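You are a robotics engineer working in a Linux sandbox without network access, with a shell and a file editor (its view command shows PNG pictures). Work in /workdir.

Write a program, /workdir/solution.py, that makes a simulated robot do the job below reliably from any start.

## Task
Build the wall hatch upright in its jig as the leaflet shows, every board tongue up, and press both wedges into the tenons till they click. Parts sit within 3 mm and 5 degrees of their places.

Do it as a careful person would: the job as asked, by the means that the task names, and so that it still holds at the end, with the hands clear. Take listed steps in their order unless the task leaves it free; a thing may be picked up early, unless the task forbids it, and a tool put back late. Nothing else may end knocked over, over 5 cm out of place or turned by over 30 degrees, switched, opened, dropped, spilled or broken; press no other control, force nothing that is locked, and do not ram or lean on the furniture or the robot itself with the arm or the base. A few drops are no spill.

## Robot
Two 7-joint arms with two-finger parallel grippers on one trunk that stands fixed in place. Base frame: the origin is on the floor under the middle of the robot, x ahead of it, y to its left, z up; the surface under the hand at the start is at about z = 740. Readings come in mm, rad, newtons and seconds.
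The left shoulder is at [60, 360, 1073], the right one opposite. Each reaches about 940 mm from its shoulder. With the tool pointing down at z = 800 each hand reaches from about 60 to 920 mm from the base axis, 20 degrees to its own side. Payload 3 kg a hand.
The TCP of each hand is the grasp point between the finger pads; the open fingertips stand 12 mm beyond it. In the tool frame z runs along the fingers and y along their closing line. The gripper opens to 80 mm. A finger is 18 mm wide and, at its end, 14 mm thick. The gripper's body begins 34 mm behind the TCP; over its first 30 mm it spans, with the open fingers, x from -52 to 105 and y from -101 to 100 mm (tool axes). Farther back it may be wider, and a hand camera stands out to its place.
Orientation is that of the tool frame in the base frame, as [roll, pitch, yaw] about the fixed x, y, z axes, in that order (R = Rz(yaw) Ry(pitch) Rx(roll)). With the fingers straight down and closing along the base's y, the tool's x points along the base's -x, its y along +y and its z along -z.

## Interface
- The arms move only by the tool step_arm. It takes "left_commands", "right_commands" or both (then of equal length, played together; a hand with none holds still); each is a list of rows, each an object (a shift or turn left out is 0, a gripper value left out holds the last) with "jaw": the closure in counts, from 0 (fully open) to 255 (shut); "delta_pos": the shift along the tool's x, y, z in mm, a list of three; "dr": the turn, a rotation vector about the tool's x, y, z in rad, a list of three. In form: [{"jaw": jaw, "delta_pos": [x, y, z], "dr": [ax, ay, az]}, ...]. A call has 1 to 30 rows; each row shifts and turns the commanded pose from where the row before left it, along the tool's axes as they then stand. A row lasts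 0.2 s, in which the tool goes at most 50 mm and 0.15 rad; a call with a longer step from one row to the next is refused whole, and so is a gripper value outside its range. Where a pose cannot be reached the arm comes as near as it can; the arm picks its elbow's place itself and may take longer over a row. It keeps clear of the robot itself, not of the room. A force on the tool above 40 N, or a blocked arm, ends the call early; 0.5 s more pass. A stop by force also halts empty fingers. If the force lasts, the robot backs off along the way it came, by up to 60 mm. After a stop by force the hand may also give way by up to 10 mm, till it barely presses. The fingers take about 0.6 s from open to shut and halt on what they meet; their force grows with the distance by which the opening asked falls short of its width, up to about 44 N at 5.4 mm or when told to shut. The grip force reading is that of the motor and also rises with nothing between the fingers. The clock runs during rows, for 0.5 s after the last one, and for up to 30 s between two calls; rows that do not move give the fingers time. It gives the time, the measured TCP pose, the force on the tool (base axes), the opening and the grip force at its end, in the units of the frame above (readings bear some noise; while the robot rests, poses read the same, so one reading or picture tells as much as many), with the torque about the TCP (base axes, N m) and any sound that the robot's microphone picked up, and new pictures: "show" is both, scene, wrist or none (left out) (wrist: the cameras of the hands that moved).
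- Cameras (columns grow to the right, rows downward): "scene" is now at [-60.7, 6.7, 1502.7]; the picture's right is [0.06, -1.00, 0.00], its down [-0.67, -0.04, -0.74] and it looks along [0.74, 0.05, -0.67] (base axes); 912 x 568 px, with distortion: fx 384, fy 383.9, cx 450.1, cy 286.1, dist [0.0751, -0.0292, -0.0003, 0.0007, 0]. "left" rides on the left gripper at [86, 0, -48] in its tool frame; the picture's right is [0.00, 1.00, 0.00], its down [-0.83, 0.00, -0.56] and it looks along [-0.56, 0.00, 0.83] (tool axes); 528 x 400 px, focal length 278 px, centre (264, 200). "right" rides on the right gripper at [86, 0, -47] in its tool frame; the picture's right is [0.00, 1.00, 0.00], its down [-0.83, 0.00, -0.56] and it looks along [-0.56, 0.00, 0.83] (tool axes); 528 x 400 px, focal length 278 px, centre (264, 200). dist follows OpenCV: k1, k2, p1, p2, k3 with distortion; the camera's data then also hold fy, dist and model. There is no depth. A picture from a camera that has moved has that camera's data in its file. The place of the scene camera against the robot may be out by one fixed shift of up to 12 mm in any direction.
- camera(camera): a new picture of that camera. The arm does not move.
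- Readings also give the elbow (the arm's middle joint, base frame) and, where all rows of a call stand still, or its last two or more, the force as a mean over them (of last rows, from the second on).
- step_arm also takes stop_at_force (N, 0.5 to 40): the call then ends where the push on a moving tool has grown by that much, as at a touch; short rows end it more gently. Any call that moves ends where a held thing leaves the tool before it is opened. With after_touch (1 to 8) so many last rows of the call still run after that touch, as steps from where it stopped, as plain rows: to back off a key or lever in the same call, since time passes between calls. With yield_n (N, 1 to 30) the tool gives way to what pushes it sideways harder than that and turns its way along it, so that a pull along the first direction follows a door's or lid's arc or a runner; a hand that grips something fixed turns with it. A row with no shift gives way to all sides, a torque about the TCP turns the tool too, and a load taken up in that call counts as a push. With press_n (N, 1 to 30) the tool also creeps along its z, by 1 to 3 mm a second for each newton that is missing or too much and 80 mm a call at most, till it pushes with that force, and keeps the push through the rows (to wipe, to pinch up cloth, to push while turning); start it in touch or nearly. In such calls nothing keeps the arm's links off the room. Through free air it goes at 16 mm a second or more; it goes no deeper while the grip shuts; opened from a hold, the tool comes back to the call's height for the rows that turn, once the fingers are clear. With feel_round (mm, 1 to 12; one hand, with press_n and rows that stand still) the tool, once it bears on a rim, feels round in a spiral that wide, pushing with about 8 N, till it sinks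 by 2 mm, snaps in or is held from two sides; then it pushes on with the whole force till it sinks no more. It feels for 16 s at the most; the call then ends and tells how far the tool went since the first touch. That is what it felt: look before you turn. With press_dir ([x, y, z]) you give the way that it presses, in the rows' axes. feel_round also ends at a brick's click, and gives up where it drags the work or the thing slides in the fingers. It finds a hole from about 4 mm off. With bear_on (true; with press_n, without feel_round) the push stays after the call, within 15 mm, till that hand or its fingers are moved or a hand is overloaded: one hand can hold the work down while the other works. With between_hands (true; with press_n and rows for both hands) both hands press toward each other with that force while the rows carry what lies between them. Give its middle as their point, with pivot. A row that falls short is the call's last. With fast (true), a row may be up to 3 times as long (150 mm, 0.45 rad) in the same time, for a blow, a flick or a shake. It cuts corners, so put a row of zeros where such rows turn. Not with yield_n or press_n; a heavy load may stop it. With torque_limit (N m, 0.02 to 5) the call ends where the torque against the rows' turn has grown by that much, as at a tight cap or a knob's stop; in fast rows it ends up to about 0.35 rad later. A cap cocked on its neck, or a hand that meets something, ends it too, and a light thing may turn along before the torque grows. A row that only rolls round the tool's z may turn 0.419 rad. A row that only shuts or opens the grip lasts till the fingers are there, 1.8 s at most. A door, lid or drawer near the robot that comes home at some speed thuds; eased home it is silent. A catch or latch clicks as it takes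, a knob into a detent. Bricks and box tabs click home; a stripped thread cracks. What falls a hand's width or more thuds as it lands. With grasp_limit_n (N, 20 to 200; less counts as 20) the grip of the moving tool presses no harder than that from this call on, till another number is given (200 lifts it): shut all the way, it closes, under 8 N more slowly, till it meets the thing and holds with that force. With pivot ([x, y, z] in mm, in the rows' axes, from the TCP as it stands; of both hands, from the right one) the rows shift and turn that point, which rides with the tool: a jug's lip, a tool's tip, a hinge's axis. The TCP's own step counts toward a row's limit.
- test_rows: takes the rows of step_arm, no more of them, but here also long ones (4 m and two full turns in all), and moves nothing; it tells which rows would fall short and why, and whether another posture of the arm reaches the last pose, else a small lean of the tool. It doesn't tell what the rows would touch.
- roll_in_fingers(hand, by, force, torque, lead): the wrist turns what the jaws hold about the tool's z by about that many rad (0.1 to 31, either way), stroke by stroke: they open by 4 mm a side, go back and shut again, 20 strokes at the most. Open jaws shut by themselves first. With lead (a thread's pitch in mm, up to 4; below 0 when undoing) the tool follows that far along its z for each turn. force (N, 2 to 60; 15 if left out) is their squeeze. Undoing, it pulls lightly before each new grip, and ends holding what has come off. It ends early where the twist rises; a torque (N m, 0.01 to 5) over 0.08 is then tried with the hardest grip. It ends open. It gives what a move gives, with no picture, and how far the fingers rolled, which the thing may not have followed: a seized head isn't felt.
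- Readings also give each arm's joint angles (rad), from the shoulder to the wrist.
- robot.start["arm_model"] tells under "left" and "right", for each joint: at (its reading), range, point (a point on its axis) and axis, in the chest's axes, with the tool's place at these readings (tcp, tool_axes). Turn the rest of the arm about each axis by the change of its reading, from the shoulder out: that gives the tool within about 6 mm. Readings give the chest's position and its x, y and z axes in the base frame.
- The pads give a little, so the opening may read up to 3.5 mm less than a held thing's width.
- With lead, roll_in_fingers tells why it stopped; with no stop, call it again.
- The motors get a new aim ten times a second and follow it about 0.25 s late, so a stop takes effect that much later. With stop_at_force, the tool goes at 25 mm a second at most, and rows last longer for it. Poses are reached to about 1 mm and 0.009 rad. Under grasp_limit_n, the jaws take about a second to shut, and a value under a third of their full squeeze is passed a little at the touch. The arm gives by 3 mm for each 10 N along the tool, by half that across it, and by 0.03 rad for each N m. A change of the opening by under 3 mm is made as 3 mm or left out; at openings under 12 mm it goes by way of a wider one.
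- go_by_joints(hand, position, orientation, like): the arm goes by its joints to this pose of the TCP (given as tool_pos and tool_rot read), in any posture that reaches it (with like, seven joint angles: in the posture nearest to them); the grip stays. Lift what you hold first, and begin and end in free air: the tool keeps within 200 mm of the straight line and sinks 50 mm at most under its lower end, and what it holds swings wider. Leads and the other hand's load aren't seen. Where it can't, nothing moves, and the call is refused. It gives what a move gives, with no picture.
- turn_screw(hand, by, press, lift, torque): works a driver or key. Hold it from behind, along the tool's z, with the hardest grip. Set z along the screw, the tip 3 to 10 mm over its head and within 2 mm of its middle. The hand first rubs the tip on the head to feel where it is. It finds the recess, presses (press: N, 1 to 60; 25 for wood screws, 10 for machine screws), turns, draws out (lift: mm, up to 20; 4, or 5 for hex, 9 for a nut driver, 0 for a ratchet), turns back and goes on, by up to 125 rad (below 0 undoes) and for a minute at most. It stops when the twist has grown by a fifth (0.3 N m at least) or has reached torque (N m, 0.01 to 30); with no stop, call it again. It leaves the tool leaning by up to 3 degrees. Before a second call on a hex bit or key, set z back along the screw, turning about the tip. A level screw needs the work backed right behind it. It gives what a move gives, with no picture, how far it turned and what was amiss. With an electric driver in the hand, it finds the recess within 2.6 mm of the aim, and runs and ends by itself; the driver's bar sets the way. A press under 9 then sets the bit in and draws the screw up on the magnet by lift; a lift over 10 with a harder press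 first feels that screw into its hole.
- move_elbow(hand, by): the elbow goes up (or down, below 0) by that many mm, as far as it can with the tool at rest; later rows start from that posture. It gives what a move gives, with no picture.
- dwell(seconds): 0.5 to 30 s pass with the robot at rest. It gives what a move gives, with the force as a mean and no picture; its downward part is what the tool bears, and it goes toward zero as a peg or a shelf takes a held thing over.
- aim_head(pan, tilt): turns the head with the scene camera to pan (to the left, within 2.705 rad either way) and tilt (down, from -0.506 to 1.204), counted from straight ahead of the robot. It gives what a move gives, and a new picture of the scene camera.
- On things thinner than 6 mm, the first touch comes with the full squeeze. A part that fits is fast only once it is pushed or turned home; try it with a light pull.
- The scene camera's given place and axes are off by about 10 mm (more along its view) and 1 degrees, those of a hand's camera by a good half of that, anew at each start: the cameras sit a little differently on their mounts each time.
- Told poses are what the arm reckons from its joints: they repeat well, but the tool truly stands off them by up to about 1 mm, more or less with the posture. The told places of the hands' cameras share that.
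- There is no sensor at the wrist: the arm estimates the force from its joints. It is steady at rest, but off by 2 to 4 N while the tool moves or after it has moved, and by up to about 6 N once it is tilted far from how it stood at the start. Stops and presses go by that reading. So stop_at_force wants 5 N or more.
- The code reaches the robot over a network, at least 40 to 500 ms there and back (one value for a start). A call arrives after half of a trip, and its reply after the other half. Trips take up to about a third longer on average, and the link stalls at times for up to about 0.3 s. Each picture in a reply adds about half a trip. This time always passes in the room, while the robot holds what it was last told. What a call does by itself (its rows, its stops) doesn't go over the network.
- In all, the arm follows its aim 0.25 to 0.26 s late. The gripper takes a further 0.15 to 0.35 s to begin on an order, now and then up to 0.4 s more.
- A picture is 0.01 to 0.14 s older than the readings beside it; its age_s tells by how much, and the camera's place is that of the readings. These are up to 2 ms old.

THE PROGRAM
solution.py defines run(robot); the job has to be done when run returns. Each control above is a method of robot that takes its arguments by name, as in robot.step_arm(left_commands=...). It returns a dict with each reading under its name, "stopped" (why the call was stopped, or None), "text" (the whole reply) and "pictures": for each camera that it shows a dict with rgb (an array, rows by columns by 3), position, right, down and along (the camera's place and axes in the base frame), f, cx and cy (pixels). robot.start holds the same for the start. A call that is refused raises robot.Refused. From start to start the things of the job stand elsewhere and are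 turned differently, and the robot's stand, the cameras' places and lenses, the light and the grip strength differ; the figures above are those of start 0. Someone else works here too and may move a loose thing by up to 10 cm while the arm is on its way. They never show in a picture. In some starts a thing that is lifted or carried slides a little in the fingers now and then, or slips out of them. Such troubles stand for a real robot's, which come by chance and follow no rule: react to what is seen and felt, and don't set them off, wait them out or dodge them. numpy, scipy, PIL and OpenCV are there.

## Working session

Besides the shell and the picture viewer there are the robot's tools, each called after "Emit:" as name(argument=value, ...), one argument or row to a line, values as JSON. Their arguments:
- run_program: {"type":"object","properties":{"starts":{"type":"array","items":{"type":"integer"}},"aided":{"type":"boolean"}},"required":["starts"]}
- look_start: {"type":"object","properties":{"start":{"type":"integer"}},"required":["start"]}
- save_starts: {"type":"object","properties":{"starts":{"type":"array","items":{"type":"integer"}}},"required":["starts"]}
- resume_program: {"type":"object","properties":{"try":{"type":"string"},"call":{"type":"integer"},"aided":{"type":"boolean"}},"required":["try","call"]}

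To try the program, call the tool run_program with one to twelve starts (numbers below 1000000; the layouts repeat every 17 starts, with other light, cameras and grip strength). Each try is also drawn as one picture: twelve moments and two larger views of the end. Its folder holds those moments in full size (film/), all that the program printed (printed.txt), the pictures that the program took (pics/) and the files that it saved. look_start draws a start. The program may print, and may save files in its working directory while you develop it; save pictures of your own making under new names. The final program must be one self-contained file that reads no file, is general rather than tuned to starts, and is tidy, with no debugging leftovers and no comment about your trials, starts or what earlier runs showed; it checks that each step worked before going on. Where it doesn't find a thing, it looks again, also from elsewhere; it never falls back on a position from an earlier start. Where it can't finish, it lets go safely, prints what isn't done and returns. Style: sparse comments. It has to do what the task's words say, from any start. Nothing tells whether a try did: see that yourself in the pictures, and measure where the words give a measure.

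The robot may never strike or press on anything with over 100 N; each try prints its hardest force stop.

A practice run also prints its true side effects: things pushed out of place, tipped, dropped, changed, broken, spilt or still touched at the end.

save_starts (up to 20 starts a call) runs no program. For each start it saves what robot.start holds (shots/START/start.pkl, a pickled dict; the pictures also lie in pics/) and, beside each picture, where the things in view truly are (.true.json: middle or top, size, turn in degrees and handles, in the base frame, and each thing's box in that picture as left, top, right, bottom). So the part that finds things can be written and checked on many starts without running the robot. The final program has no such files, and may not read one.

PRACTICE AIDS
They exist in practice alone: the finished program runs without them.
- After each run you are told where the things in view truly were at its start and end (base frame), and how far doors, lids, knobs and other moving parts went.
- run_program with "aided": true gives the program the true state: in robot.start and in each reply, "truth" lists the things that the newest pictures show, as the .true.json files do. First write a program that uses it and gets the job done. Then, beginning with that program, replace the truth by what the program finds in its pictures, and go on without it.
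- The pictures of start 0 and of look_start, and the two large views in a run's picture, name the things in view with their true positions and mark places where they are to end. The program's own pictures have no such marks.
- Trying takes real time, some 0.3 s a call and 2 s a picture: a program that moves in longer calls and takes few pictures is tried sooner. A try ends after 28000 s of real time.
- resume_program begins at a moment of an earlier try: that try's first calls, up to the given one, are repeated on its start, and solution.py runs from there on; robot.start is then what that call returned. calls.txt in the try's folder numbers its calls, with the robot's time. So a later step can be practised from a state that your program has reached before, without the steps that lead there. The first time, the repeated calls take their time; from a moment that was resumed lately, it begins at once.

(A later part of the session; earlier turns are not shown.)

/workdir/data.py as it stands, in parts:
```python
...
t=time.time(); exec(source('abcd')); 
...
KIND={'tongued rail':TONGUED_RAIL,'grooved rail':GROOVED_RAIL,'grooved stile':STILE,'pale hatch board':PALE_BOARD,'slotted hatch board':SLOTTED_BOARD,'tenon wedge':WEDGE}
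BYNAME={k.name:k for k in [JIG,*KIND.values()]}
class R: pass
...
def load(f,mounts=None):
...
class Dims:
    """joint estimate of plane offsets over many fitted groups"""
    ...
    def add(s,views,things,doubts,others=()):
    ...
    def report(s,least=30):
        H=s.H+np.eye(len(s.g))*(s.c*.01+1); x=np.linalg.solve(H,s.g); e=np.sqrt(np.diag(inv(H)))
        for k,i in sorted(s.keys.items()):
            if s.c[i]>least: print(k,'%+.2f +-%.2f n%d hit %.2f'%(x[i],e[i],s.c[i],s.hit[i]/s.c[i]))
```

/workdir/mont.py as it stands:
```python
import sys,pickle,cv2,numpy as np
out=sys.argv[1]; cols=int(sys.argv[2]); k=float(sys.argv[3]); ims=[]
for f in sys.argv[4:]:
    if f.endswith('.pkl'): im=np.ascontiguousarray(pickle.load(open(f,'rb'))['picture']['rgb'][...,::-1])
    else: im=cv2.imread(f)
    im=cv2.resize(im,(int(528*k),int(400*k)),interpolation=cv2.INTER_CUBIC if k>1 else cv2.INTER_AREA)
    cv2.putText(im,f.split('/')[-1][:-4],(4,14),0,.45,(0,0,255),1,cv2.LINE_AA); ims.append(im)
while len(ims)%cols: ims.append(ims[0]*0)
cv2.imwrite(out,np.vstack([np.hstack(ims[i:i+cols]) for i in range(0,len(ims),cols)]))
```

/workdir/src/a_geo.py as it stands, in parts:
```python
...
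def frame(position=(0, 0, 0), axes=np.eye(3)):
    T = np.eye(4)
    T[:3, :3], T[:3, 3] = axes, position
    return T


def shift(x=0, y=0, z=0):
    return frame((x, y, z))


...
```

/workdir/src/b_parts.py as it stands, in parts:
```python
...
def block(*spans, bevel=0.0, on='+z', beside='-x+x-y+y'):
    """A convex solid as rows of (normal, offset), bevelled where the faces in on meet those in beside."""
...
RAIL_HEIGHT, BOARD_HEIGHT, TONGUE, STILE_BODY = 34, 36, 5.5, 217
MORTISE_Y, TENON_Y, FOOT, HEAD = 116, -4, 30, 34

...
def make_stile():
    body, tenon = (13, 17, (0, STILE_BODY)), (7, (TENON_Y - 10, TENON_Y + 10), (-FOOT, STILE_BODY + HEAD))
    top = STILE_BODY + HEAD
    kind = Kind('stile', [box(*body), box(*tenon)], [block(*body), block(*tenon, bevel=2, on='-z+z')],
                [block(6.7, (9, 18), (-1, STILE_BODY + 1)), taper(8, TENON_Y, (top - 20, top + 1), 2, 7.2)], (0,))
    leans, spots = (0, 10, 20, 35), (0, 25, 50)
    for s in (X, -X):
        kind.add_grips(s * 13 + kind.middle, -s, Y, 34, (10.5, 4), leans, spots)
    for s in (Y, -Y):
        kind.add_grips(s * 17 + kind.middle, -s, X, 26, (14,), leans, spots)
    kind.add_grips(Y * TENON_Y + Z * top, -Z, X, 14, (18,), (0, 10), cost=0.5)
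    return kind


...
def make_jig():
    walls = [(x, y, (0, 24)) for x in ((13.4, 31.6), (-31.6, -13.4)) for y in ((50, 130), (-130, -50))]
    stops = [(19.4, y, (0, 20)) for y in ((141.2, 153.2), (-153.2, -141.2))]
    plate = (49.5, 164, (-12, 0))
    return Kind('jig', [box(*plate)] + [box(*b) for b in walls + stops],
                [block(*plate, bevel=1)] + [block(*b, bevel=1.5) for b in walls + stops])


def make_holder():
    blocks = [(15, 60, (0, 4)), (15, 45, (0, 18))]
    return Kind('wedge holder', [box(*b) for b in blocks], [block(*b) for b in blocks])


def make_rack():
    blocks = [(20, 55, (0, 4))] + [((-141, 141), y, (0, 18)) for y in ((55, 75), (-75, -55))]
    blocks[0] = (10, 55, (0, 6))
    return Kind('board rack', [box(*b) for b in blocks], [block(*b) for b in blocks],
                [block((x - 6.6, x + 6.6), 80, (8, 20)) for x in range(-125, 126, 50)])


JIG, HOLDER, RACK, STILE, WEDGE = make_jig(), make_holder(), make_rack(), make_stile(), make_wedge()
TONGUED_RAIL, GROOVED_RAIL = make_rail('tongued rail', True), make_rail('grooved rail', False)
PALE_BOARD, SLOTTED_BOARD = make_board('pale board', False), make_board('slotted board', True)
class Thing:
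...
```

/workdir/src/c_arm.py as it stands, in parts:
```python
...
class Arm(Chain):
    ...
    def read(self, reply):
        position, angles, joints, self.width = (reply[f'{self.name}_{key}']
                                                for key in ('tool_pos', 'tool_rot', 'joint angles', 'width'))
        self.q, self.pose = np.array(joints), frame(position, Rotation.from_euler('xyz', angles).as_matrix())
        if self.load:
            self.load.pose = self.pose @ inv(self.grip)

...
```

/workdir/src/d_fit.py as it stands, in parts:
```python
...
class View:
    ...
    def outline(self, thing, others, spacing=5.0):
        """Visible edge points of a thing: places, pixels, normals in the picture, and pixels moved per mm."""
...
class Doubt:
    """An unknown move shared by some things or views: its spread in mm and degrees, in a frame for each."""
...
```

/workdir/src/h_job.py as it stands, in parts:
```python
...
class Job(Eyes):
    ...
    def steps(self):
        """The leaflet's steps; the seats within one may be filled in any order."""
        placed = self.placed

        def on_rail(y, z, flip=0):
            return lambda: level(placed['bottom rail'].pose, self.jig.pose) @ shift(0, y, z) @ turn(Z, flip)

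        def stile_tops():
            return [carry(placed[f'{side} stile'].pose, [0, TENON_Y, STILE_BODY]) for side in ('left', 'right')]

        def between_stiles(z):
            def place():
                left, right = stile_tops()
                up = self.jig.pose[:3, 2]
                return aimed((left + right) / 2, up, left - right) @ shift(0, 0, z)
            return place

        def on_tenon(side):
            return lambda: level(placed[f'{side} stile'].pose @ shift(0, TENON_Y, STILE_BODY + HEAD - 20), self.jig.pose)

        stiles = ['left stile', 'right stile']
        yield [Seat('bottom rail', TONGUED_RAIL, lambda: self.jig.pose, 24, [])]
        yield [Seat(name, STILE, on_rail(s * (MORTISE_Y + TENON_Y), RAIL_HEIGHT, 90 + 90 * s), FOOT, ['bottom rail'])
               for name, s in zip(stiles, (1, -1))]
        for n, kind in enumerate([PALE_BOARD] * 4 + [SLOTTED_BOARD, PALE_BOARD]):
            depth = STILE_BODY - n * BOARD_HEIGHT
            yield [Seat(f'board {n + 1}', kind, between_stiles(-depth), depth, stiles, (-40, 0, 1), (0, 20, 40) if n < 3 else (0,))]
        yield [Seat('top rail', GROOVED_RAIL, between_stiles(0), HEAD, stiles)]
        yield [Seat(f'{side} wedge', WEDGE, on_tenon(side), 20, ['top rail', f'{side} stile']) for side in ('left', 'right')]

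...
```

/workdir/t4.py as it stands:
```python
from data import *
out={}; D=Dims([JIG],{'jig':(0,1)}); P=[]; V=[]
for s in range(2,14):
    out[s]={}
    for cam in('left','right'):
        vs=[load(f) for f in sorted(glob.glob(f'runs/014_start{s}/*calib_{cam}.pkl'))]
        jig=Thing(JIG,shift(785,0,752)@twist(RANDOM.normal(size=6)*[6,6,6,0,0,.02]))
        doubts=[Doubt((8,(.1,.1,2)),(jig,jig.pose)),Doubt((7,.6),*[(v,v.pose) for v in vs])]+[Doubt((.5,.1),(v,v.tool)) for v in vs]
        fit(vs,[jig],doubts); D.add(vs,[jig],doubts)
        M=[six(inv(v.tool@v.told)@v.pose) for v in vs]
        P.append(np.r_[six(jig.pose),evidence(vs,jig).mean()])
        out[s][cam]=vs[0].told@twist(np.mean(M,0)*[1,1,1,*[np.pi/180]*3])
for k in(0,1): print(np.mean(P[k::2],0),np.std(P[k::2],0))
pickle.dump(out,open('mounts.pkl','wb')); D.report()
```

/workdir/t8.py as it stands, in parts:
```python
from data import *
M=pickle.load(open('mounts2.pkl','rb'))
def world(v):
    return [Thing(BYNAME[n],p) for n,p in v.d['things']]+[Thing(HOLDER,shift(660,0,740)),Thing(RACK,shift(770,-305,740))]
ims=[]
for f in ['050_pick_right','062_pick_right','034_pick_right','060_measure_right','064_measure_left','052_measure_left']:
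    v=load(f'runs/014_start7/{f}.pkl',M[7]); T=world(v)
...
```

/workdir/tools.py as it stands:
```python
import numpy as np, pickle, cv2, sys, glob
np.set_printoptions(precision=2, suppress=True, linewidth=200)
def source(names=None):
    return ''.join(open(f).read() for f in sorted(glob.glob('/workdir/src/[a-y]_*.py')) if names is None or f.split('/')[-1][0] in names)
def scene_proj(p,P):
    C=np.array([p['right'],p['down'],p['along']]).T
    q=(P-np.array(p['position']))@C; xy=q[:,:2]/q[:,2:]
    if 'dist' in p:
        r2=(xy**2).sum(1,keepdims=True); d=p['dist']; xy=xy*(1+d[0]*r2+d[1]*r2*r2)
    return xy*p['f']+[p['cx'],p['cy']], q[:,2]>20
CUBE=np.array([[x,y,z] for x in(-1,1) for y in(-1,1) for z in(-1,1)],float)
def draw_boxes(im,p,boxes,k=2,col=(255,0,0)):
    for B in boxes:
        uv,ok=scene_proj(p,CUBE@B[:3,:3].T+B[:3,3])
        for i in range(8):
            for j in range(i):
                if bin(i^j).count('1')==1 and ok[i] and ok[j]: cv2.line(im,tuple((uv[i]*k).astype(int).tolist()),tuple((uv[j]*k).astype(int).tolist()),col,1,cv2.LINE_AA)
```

View /workdir/v/a.png

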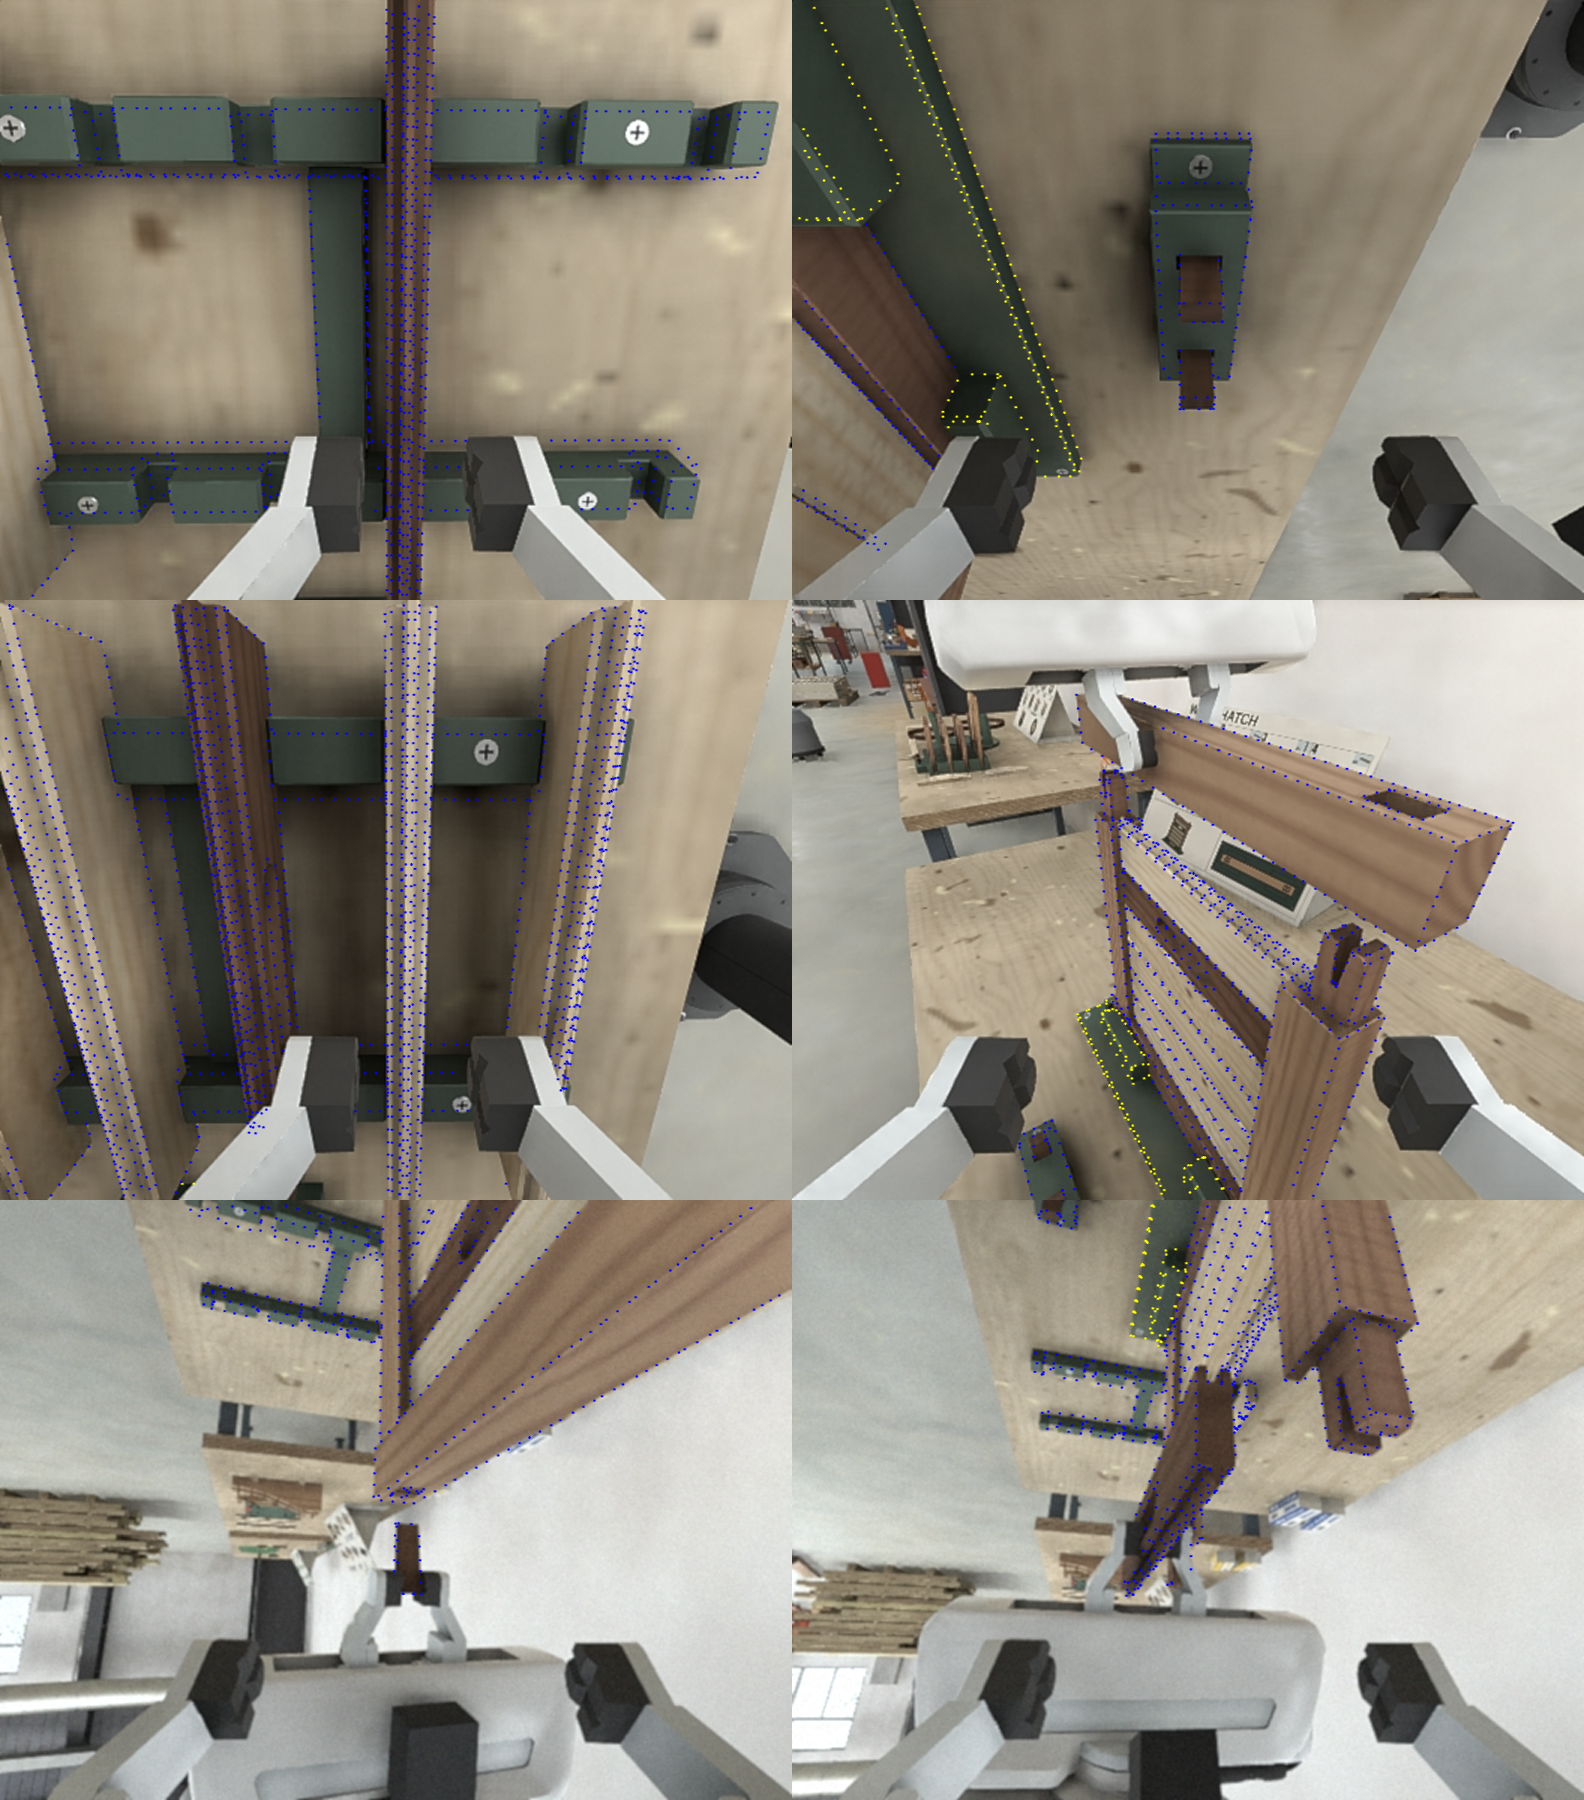

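```bash
cd /workdir && python - <<'E'
s=open('src/b_parts.py').read()
s=s.replace('''    blocks = [(20, 55, (0, 4))] + [((-141, 141), y, (0, 18)) for y in ((55, 75), (-75, -55))]
    blocks[0] = (10, 55, (0, 6))
''','''    blocks = [(10, 60, (0, 6))] + [(143, y, (0, 18)) for y in ((60, 80), (-80, -60))]
''').replace("6.6), 80, (8, 20))","6.6), 81, (8, 20))").replace("[(15, 60, (0, 4)), (15, 45, (0, 18))]","[(15, 58, (0, 4)), (15, 44, (0, 18))]")
open('src/b_parts.py','w').write(s)
s=open('data.py').read()
s=s.replace("[JIG,*KIND.values()]","[JIG,HOLDER,RACK,*KIND.values()]")
s+='''
def world(v):
    return [Thing(BYNAME[n],p) for n,p in v.d['things']]+[Thing(HOLDER,shift(660,0,740)),Thing(RACK,shift(770,-305,740))]
'''
open('data.py','w').write(s)
E
cat > t9.py <<'E'
from data import *
M=pickle.load(open('mounts2.pkl','rb'))
ks=[JIG,HOLDER,RACK,TONGUED_RAIL,GROOVED_RAIL,STILE,PALE_BOARD,SLOTTED_BOARD,WEDGE]
mir={k.name:(0,1) for k in ks}; mir['stile']=(0,)
D=Dims(ks,mir)
for s in range(2,14):
    for f in sorted(glob.glob(f'runs/014_start{s}/*.pkl')):
        if not any(t in f for t in('pick','measure','seat')): continue
        v=load(f,M[s]); T=world(v)
        T=[t for t in T if len(v.outline(t,T)[0])>15]
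        ds=[Doubt((1,.15),(v,v.tool))]+[Doubt((.8,.3),(t,frame(t.middle))) for t in T if t.kind not in(JIG,HOLDER,RACK)]
        fit([v],T,ds,tries=1); D.add([v],T,ds)
D.report(250)
E
time python t9.py
```

```text
('board rack', 0.0, 0.0, -1.0, 0.0) +0.08 +-0.05 n3324 hit 0.85
('board rack', 0.0, 0.0, 1.0, 6.0) -0.20 +-0.07 n1697 hit 0.85
('board rack', 0.0, 0.0, 1.0, 8.0) -0.40 +-0.06 n1570 hit 0.77
('board rack', 0.0, 0.0, 1.0, 18.0) +0.34 +-0.04 n8546 hit 0.85
('board rack', 0.0, 1.0, 0.0, -60.0) -0.12 +-0.02 n5892 hit 0.84
('board rack', 0.0, 1.0, 0.0, 80.0) -0.07 +-0.02 n5660 hit 0.84
('board rack', 1.0, 0.0, 0.0, -131.6) +0.09 +-0.06 n515 hit 0.80
('board rack', 1.0, 0.0, 0.0, -81.6) +0.07 +-0.04 n768 hit 0.81
('board rack', 1.0, 0.0, 0.0, -31.6) -0.07 +-0.04 n630 hit 0.85
('board rack', 1.0, 0.0, 0.0, 10.0) -0.18 +-0.02 n2098 hit 0.85
('board rack', 1.0, 0.0, 0.0, 18.4) -0.10 +-0.03 n756 hit 0.85
('board rack', 1.0, 0.0, 0.0, 68.4) -0.20 +-0.03 n933 hit 0.86
('board rack', 1.0, 0.0, 0.0, 118.4) -0.36 +-0.04 n720 hit 0.85
('board rack', 1.0, 0.0, 0.0, 143.0) +0.60 +-0.07 n565 hit 0.67
('grooved rail', 0.0, 0.0, -1.0, 0.0) +0.27 +-0.11 n1160 hit 0.87
('grooved rail', 0.0, 0.0, 1.0, 34.0) -1.00 +-0.10 n4063 hit 0.83
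('grooved rail', 0.0, 1.0, 0.0, 140.0) -0.03 +-0.17 n509 hit 0.83
('grooved rail', 1.0, 0.0, 0.0, -7.4) +0.23 +-0.06 n331 hit 0.79
('grooved rail', 1.0, 0.0, 0.0, 13.0) -0.12 +-0.03 n4903 hit 0.84
('jig', 0.0, 0.0, -1.0, 12.0) -0.42 +-0.04 n4781 hit 0.89
('jig', 0.0, 0.0, 1.0, 0.0) -0.15 +-0.03 n13078 hit 0.74
('jig', 0.0, 0.0, 1.0, 20.0) -0.07 +-0.05 n1519 hit 0.67
('jig', 0.0, 0.0, 1.0, 24.0) +0.93 +-0.03 n7241 hit 0.74
('jig', 0.0, 0.71, 0.71, -86.8) +0.39 +-0.04 n1134 hit 0.80
('jig', 0.0, 0.71, 0.71, -19.4) +0.71 +-0.04 n1487 hit 0.77
('jig', 0.0, 0.71, 0.71, 107.8) +0.60 +-0.04 n1052 hit 0.72
('jig', 0.0, 0.71, 0.71, 115.3) +0.45 +-0.03 n3304 hit 0.71
('jig', 0.0, 0.71, 0.71, 121.4) -0.06 +-0.04 n1173 hit 0.59
('jig', 0.0, 1.0, 0.0, -141.2) -0.05 +-0.04 n872 hit 0.74
('jig', 0.0, 1.0, 0.0, -50.0) +0.11 +-0.03 n2030 hit 0.82
('jig', 0.0, 1.0, 0.0, 130.0) -0.10 +-0.03 n1702 hit 0.80
('jig', 0.0, 1.0, 0.0, 153.2) -0.27 +-0.04 n1314 hit 0.53
('jig', 0.0, 1.0, 0.0, 164.0) +0.46 +-0.03 n2547 hit 0.85
('jig', 0.71, 0.0, 0.71, 6.4) +0.70 +-0.03 n4225 hit 0.80
('jig', 0.71, 0.0, 0.71, 26.8) +0.01 +-0.04 n1031 hit 0.64
('jig', 0.71, 0.0, 0.71, 34.3) +0.27 +-0.02 n15420 hit 0.83
('jig', 0.71, 0.0, 0.71, 38.3) +0.67 +-0.03 n6983 hit 0.77
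('jig', 1.0, 0.0, 0.0, -13.4) +0.11 +-0.02 n2468 hit 0.80
('jig', 1.0, 0.0, 0.0, 19.4) +0.04 +-0.03 n1467 hit 0.61
('jig', 1.0, 0.0, 0.0, 31.6) +0.11 +-0.01 n6643 hit 0.81
('jig', 1.0, 0.0, 0.0, 49.5) +0.23 +-0.01 n11737 hit 0.88
('pale board', 0.0, 0.0, -1.0, 0.0) -0.06 +-0.10 n586 hit 0.81
('pale board', 0.0, 0.0, 1.0, 36.0) -0.11 +-0.04 n19869 hit 0.78
('pale board', 0.0, 0.0, 1.0, 41.5) -0.05 +-0.04 n14576 hit 0.74
('pale board', 0.0, 1.0, 0.0, 102.0) +0.21 +-0.06 n4330 hit 0.79
('pale board', 0.71, 0.0, -0.71, 3.2) +0.29 +-0.04 n6042 hit 0.80
('pale board', 0.71, 0.0, 0.71, 28.6) -0.05 +-0.02 n26314 hit 0.82
('pale board', 0.71, 0.0, 0.71, 29.9) +0.07 +-0.03 n27697 hit 0.72
('pale board', 1.0, 0.0, 0.0, -2.5) +0.17 +-0.06 n442 hit 0.76
('pale board', 1.0, 0.0, 0.0, 1.8) +0.03 +-0.00 n20503 hit 0.71
('pale board', 1.0, 0.0, 0.0, 6.0) +0.07 +-0.01 n21372 hit 0.81
('slotted board', 0.0, 0.0, -1.0, -24.0) -0.62 +-0.09 n832 hit 0.52
('slotted board', 0.0, 0.0, 1.0, 12.0) +0.11 +-0.09 n910 hit 0.72
('slotted board', 0.0, 0.0, 1.0, 36.0) +0.46 +-0.06 n6317 hit 0.73
('slotted board', 0.0, 0.0, 1.0, 41.5) +0.36 +-0.06 n4474 hit 0.77
('slotted board', 0.0, 1.0, 0.0, -38.0) +0.37 +-0.13 n274 hit 0.51
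('slotted board', 0.0, 1.0, 0.0, 102.0) -0.13 +-0.10 n1328 hit 0.82
('slotted board', 0.71, 0.0, -0.71, 3.2) -0.26 +-0.06 n1721 hit 0.84
('slotted board', 0.71, 0.0, 0.71, 28.6) +0.28 +-0.04 n8142 hit 0.78
('slotted board', 0.71, 0.0, 0.71, 29.9) +0.33 +-0.04 n8948 hit 0.73
('slotted board', 1.0, 0.0, 0.0, 1.8) -0.01 +-0.01 n6816 hit 0.68
('slotted board', 1.0, 0.0, 0.0, 6.0) -0.09 +-0.01 n8325 hit 0.76
('stile', 0.0, -1.0, 0.0, 14.0) -0.23 +-0.05 n2470 hit 0.81
('stile', 0.0, -1.0, 0.0, 17.0) -0.28 +-0.04 n9935 hit 0.83
('stile', 0.0, -0.99, 0.12, 31.4) -0.13 +-0.06 n779 hit 0.81
('stile', 0.0, -0.71, 0.71, 186.0) -0.59 +-0.07 n577 hit 0.68
('stile', 0.0, 0.0, -1.0, 0.0) -0.28 +-0.09 n1617 hit 0.78
('stile', 0.0, 0.0, 1.0, 217.0) -0.54 +-0.08 n2850 hit 0.78
('stile', 0.0, 0.0, 1.0, 251.0) -0.53 +-0.08 n957 hit 0.72
('stile', 0.0, 0.71, 0.71, 180.3) -0.21 +-0.07 n459 hit 0.81
('stile', 0.0, 0.99, 0.12, 23.4) +0.28 +-0.06 n650 hit 0.85
('stile', 0.0, 1.0, 0.0, 6.0) +0.20 +-0.05 n1624 hit 0.84
('stile', 0.0, 1.0, 0.0, 9.0) +0.43 +-0.05 n3342 hit 0.77
('stile', 0.0, 1.0, 0.0, 17.0) +0.26 +-0.04 n20075 hit 0.84
('stile', 0.71, 0.0, -0.71, 24.7) -0.00 +-0.09 n322 hit 0.84
('stile', 0.71, 0.0, 0.71, 181.0) -0.19 +-0.06 n1052 hit 0.69
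('stile', 1.0, 0.0, 0.0, -6.7) +0.29 +-0.01 n11311 hit 0.81
('stile', 1.0, 0.0, 0.0, 7.0) -0.09 +-0.01 n4794 hit 0.83
('stile', 1.0, 0.0, 0.0, 13.0) -0.06 +-0.01 n22629 hit 0.84
('tongued rail', 0.0, 0.0, -1.0, 0.0) -0.61 +-0.07 n1776 hit 0.86
('tongued rail', 0.0, 0.0, 1.0, 34.0) +0.04 +-0.06 n12346 hit 0.82
('tongued rail', 0.0, 0.0, 1.0, 39.5) +0.15 +-0.06 n5644 hit 0.80
('tongued rail', 0.0, 1.0, 0.0, -126.4) +0.60 +-0.10 n341 hit 0.84
('tongued rail', 0.0, 1.0, 0.0, 94.0) -0.19 +-0.08 n409 hit 0.70
('tongued rail', 0.0, 1.0, 0.0, 105.6) -0.38 +-0.08 n766 hit 0.72
('tongued rail', 0.0, 1.0, 0.0, 140.0) -0.46 +-0.08 n1188 hit 0.85
('tongued rail', 0.71, 0.0, 0.71, 28.5) +0.19 +-0.04 n10436 hit 0.76
('tongued rail', 1.0, 0.0, 0.0, -7.4) +0.12 +-0.01 n1344 hit 0.78
('tongued rail', 1.0, 0.0, 0.0, 1.8) -0.09 +-0.01 n7488 hit 0.75
('tongued rail', 1.0, 0.0, 0.0, 13.0) -0.13 +-0.01 n10270 hit 0.83
('wedge', 0.0, 0.0, 1.0, 38.0) -0.25 +-0.10 n1234 hit 0.80
('wedge', 0.0, 1.0, -0.08, 1.0) +0.05 +-0.02 n2816 hit 0.79
('wedge', 1.0, 0.0, 0.0, 6.5) -0.03 +-0.02 n2458 hit 0.78
('wedge holder', 0.0, 0.0, -1.0, 0.0) -0.72 +-0.05 n2072 hit 0.79
('wedge holder', 0.0, 0.0, 1.0, 4.0) +0.89 +-0.05 n1995 hit 0.68
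('wedge holder', 0.0, 0.0, 1.0, 18.0) +0.85 +-0.05 n3742 hit 0.71
('wedge holder', 0.0, 1.0, 0.0, 44.0) +0.32 +-0.03 n1766 hit 0.70
('wedge holder', 0.0, 1.0, 0.0, 58.0) +0.34 +-0.04 n1343 hit 0.69
('wedge holder', 1.0, 0.0, 0.0, 15.0) +0.42 +-0.02 n5814 hit 0.72
real	0m46.879s
user	1m23.912s
sys	0m0.701s
```

```bash
cd /workdir && python - <<'E'
s=open('src/b_parts.py').read()
s=s.replace("[(x, y, (0, 24)) for x in ((13.4, 31.6), (-31.6, -13.4))","[(x, y, (0, JIG_WALL)) for x in ((13.3, 31.7), (-31.7, -13.3))").replace("(49.5, 164, (-12, 0))","(49.7, 164.4, (-12, 0))")
s=s.replace("MORTISE_Y, TENON_Y, FOOT, HEAD = 116, -4, 30, 34","MORTISE_Y, TENON_Y, FOOT, HEAD, JIG_WALL = 116, -4, 30, 34, 25")
s=s.replace("[(15, 58, (0, 4)), (15, 44, (0, 18))]","[(15.3, 58.3, (0, 5)), (15.3, 44.3, (0, 18.8))]").replace("(143, y, (0, 18))","(143.5, y, (0, 18.3))").replace("x - 6.6, x + 6.6","x - 6.7, x + 6.7")
s=s.replace("block(6.7, (9, 18)","block(6.5, (9.3, 18)")
open('src/b_parts.py','w').write(s)
E
mv src/h_job.py src/i_job.py; mv src/f_move.py src/g_move.py; mv src/e_plan.py src/f_plan.py
sed -i 's/lambda: self.jig.pose, 24, \[\]/lambda: self.jig.pose, JIG_WALL, []/' src/i_job.py
python t4.py | head -3; python mont.py v/a.png 3 1 runs/014_start10/*lost_left.pkl runs/014_start11/*lost_left.pkl
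```

```text
[784.22  -0.12 753.66   0.02  -0.01  -0.09   0.86] [0.67 1.08 0.45 0.03 0.06 0.11 0.12]
[784.78  -0.65 753.32  -0.02   0.02   0.02   0.85] [0.49 0.64 0.32 0.03 0.07 0.07 0.1 ]
('jig', 0.0, 0.0, -1.0, 12.0) +0.66 +-0.05 n7492 hit 0.89
```

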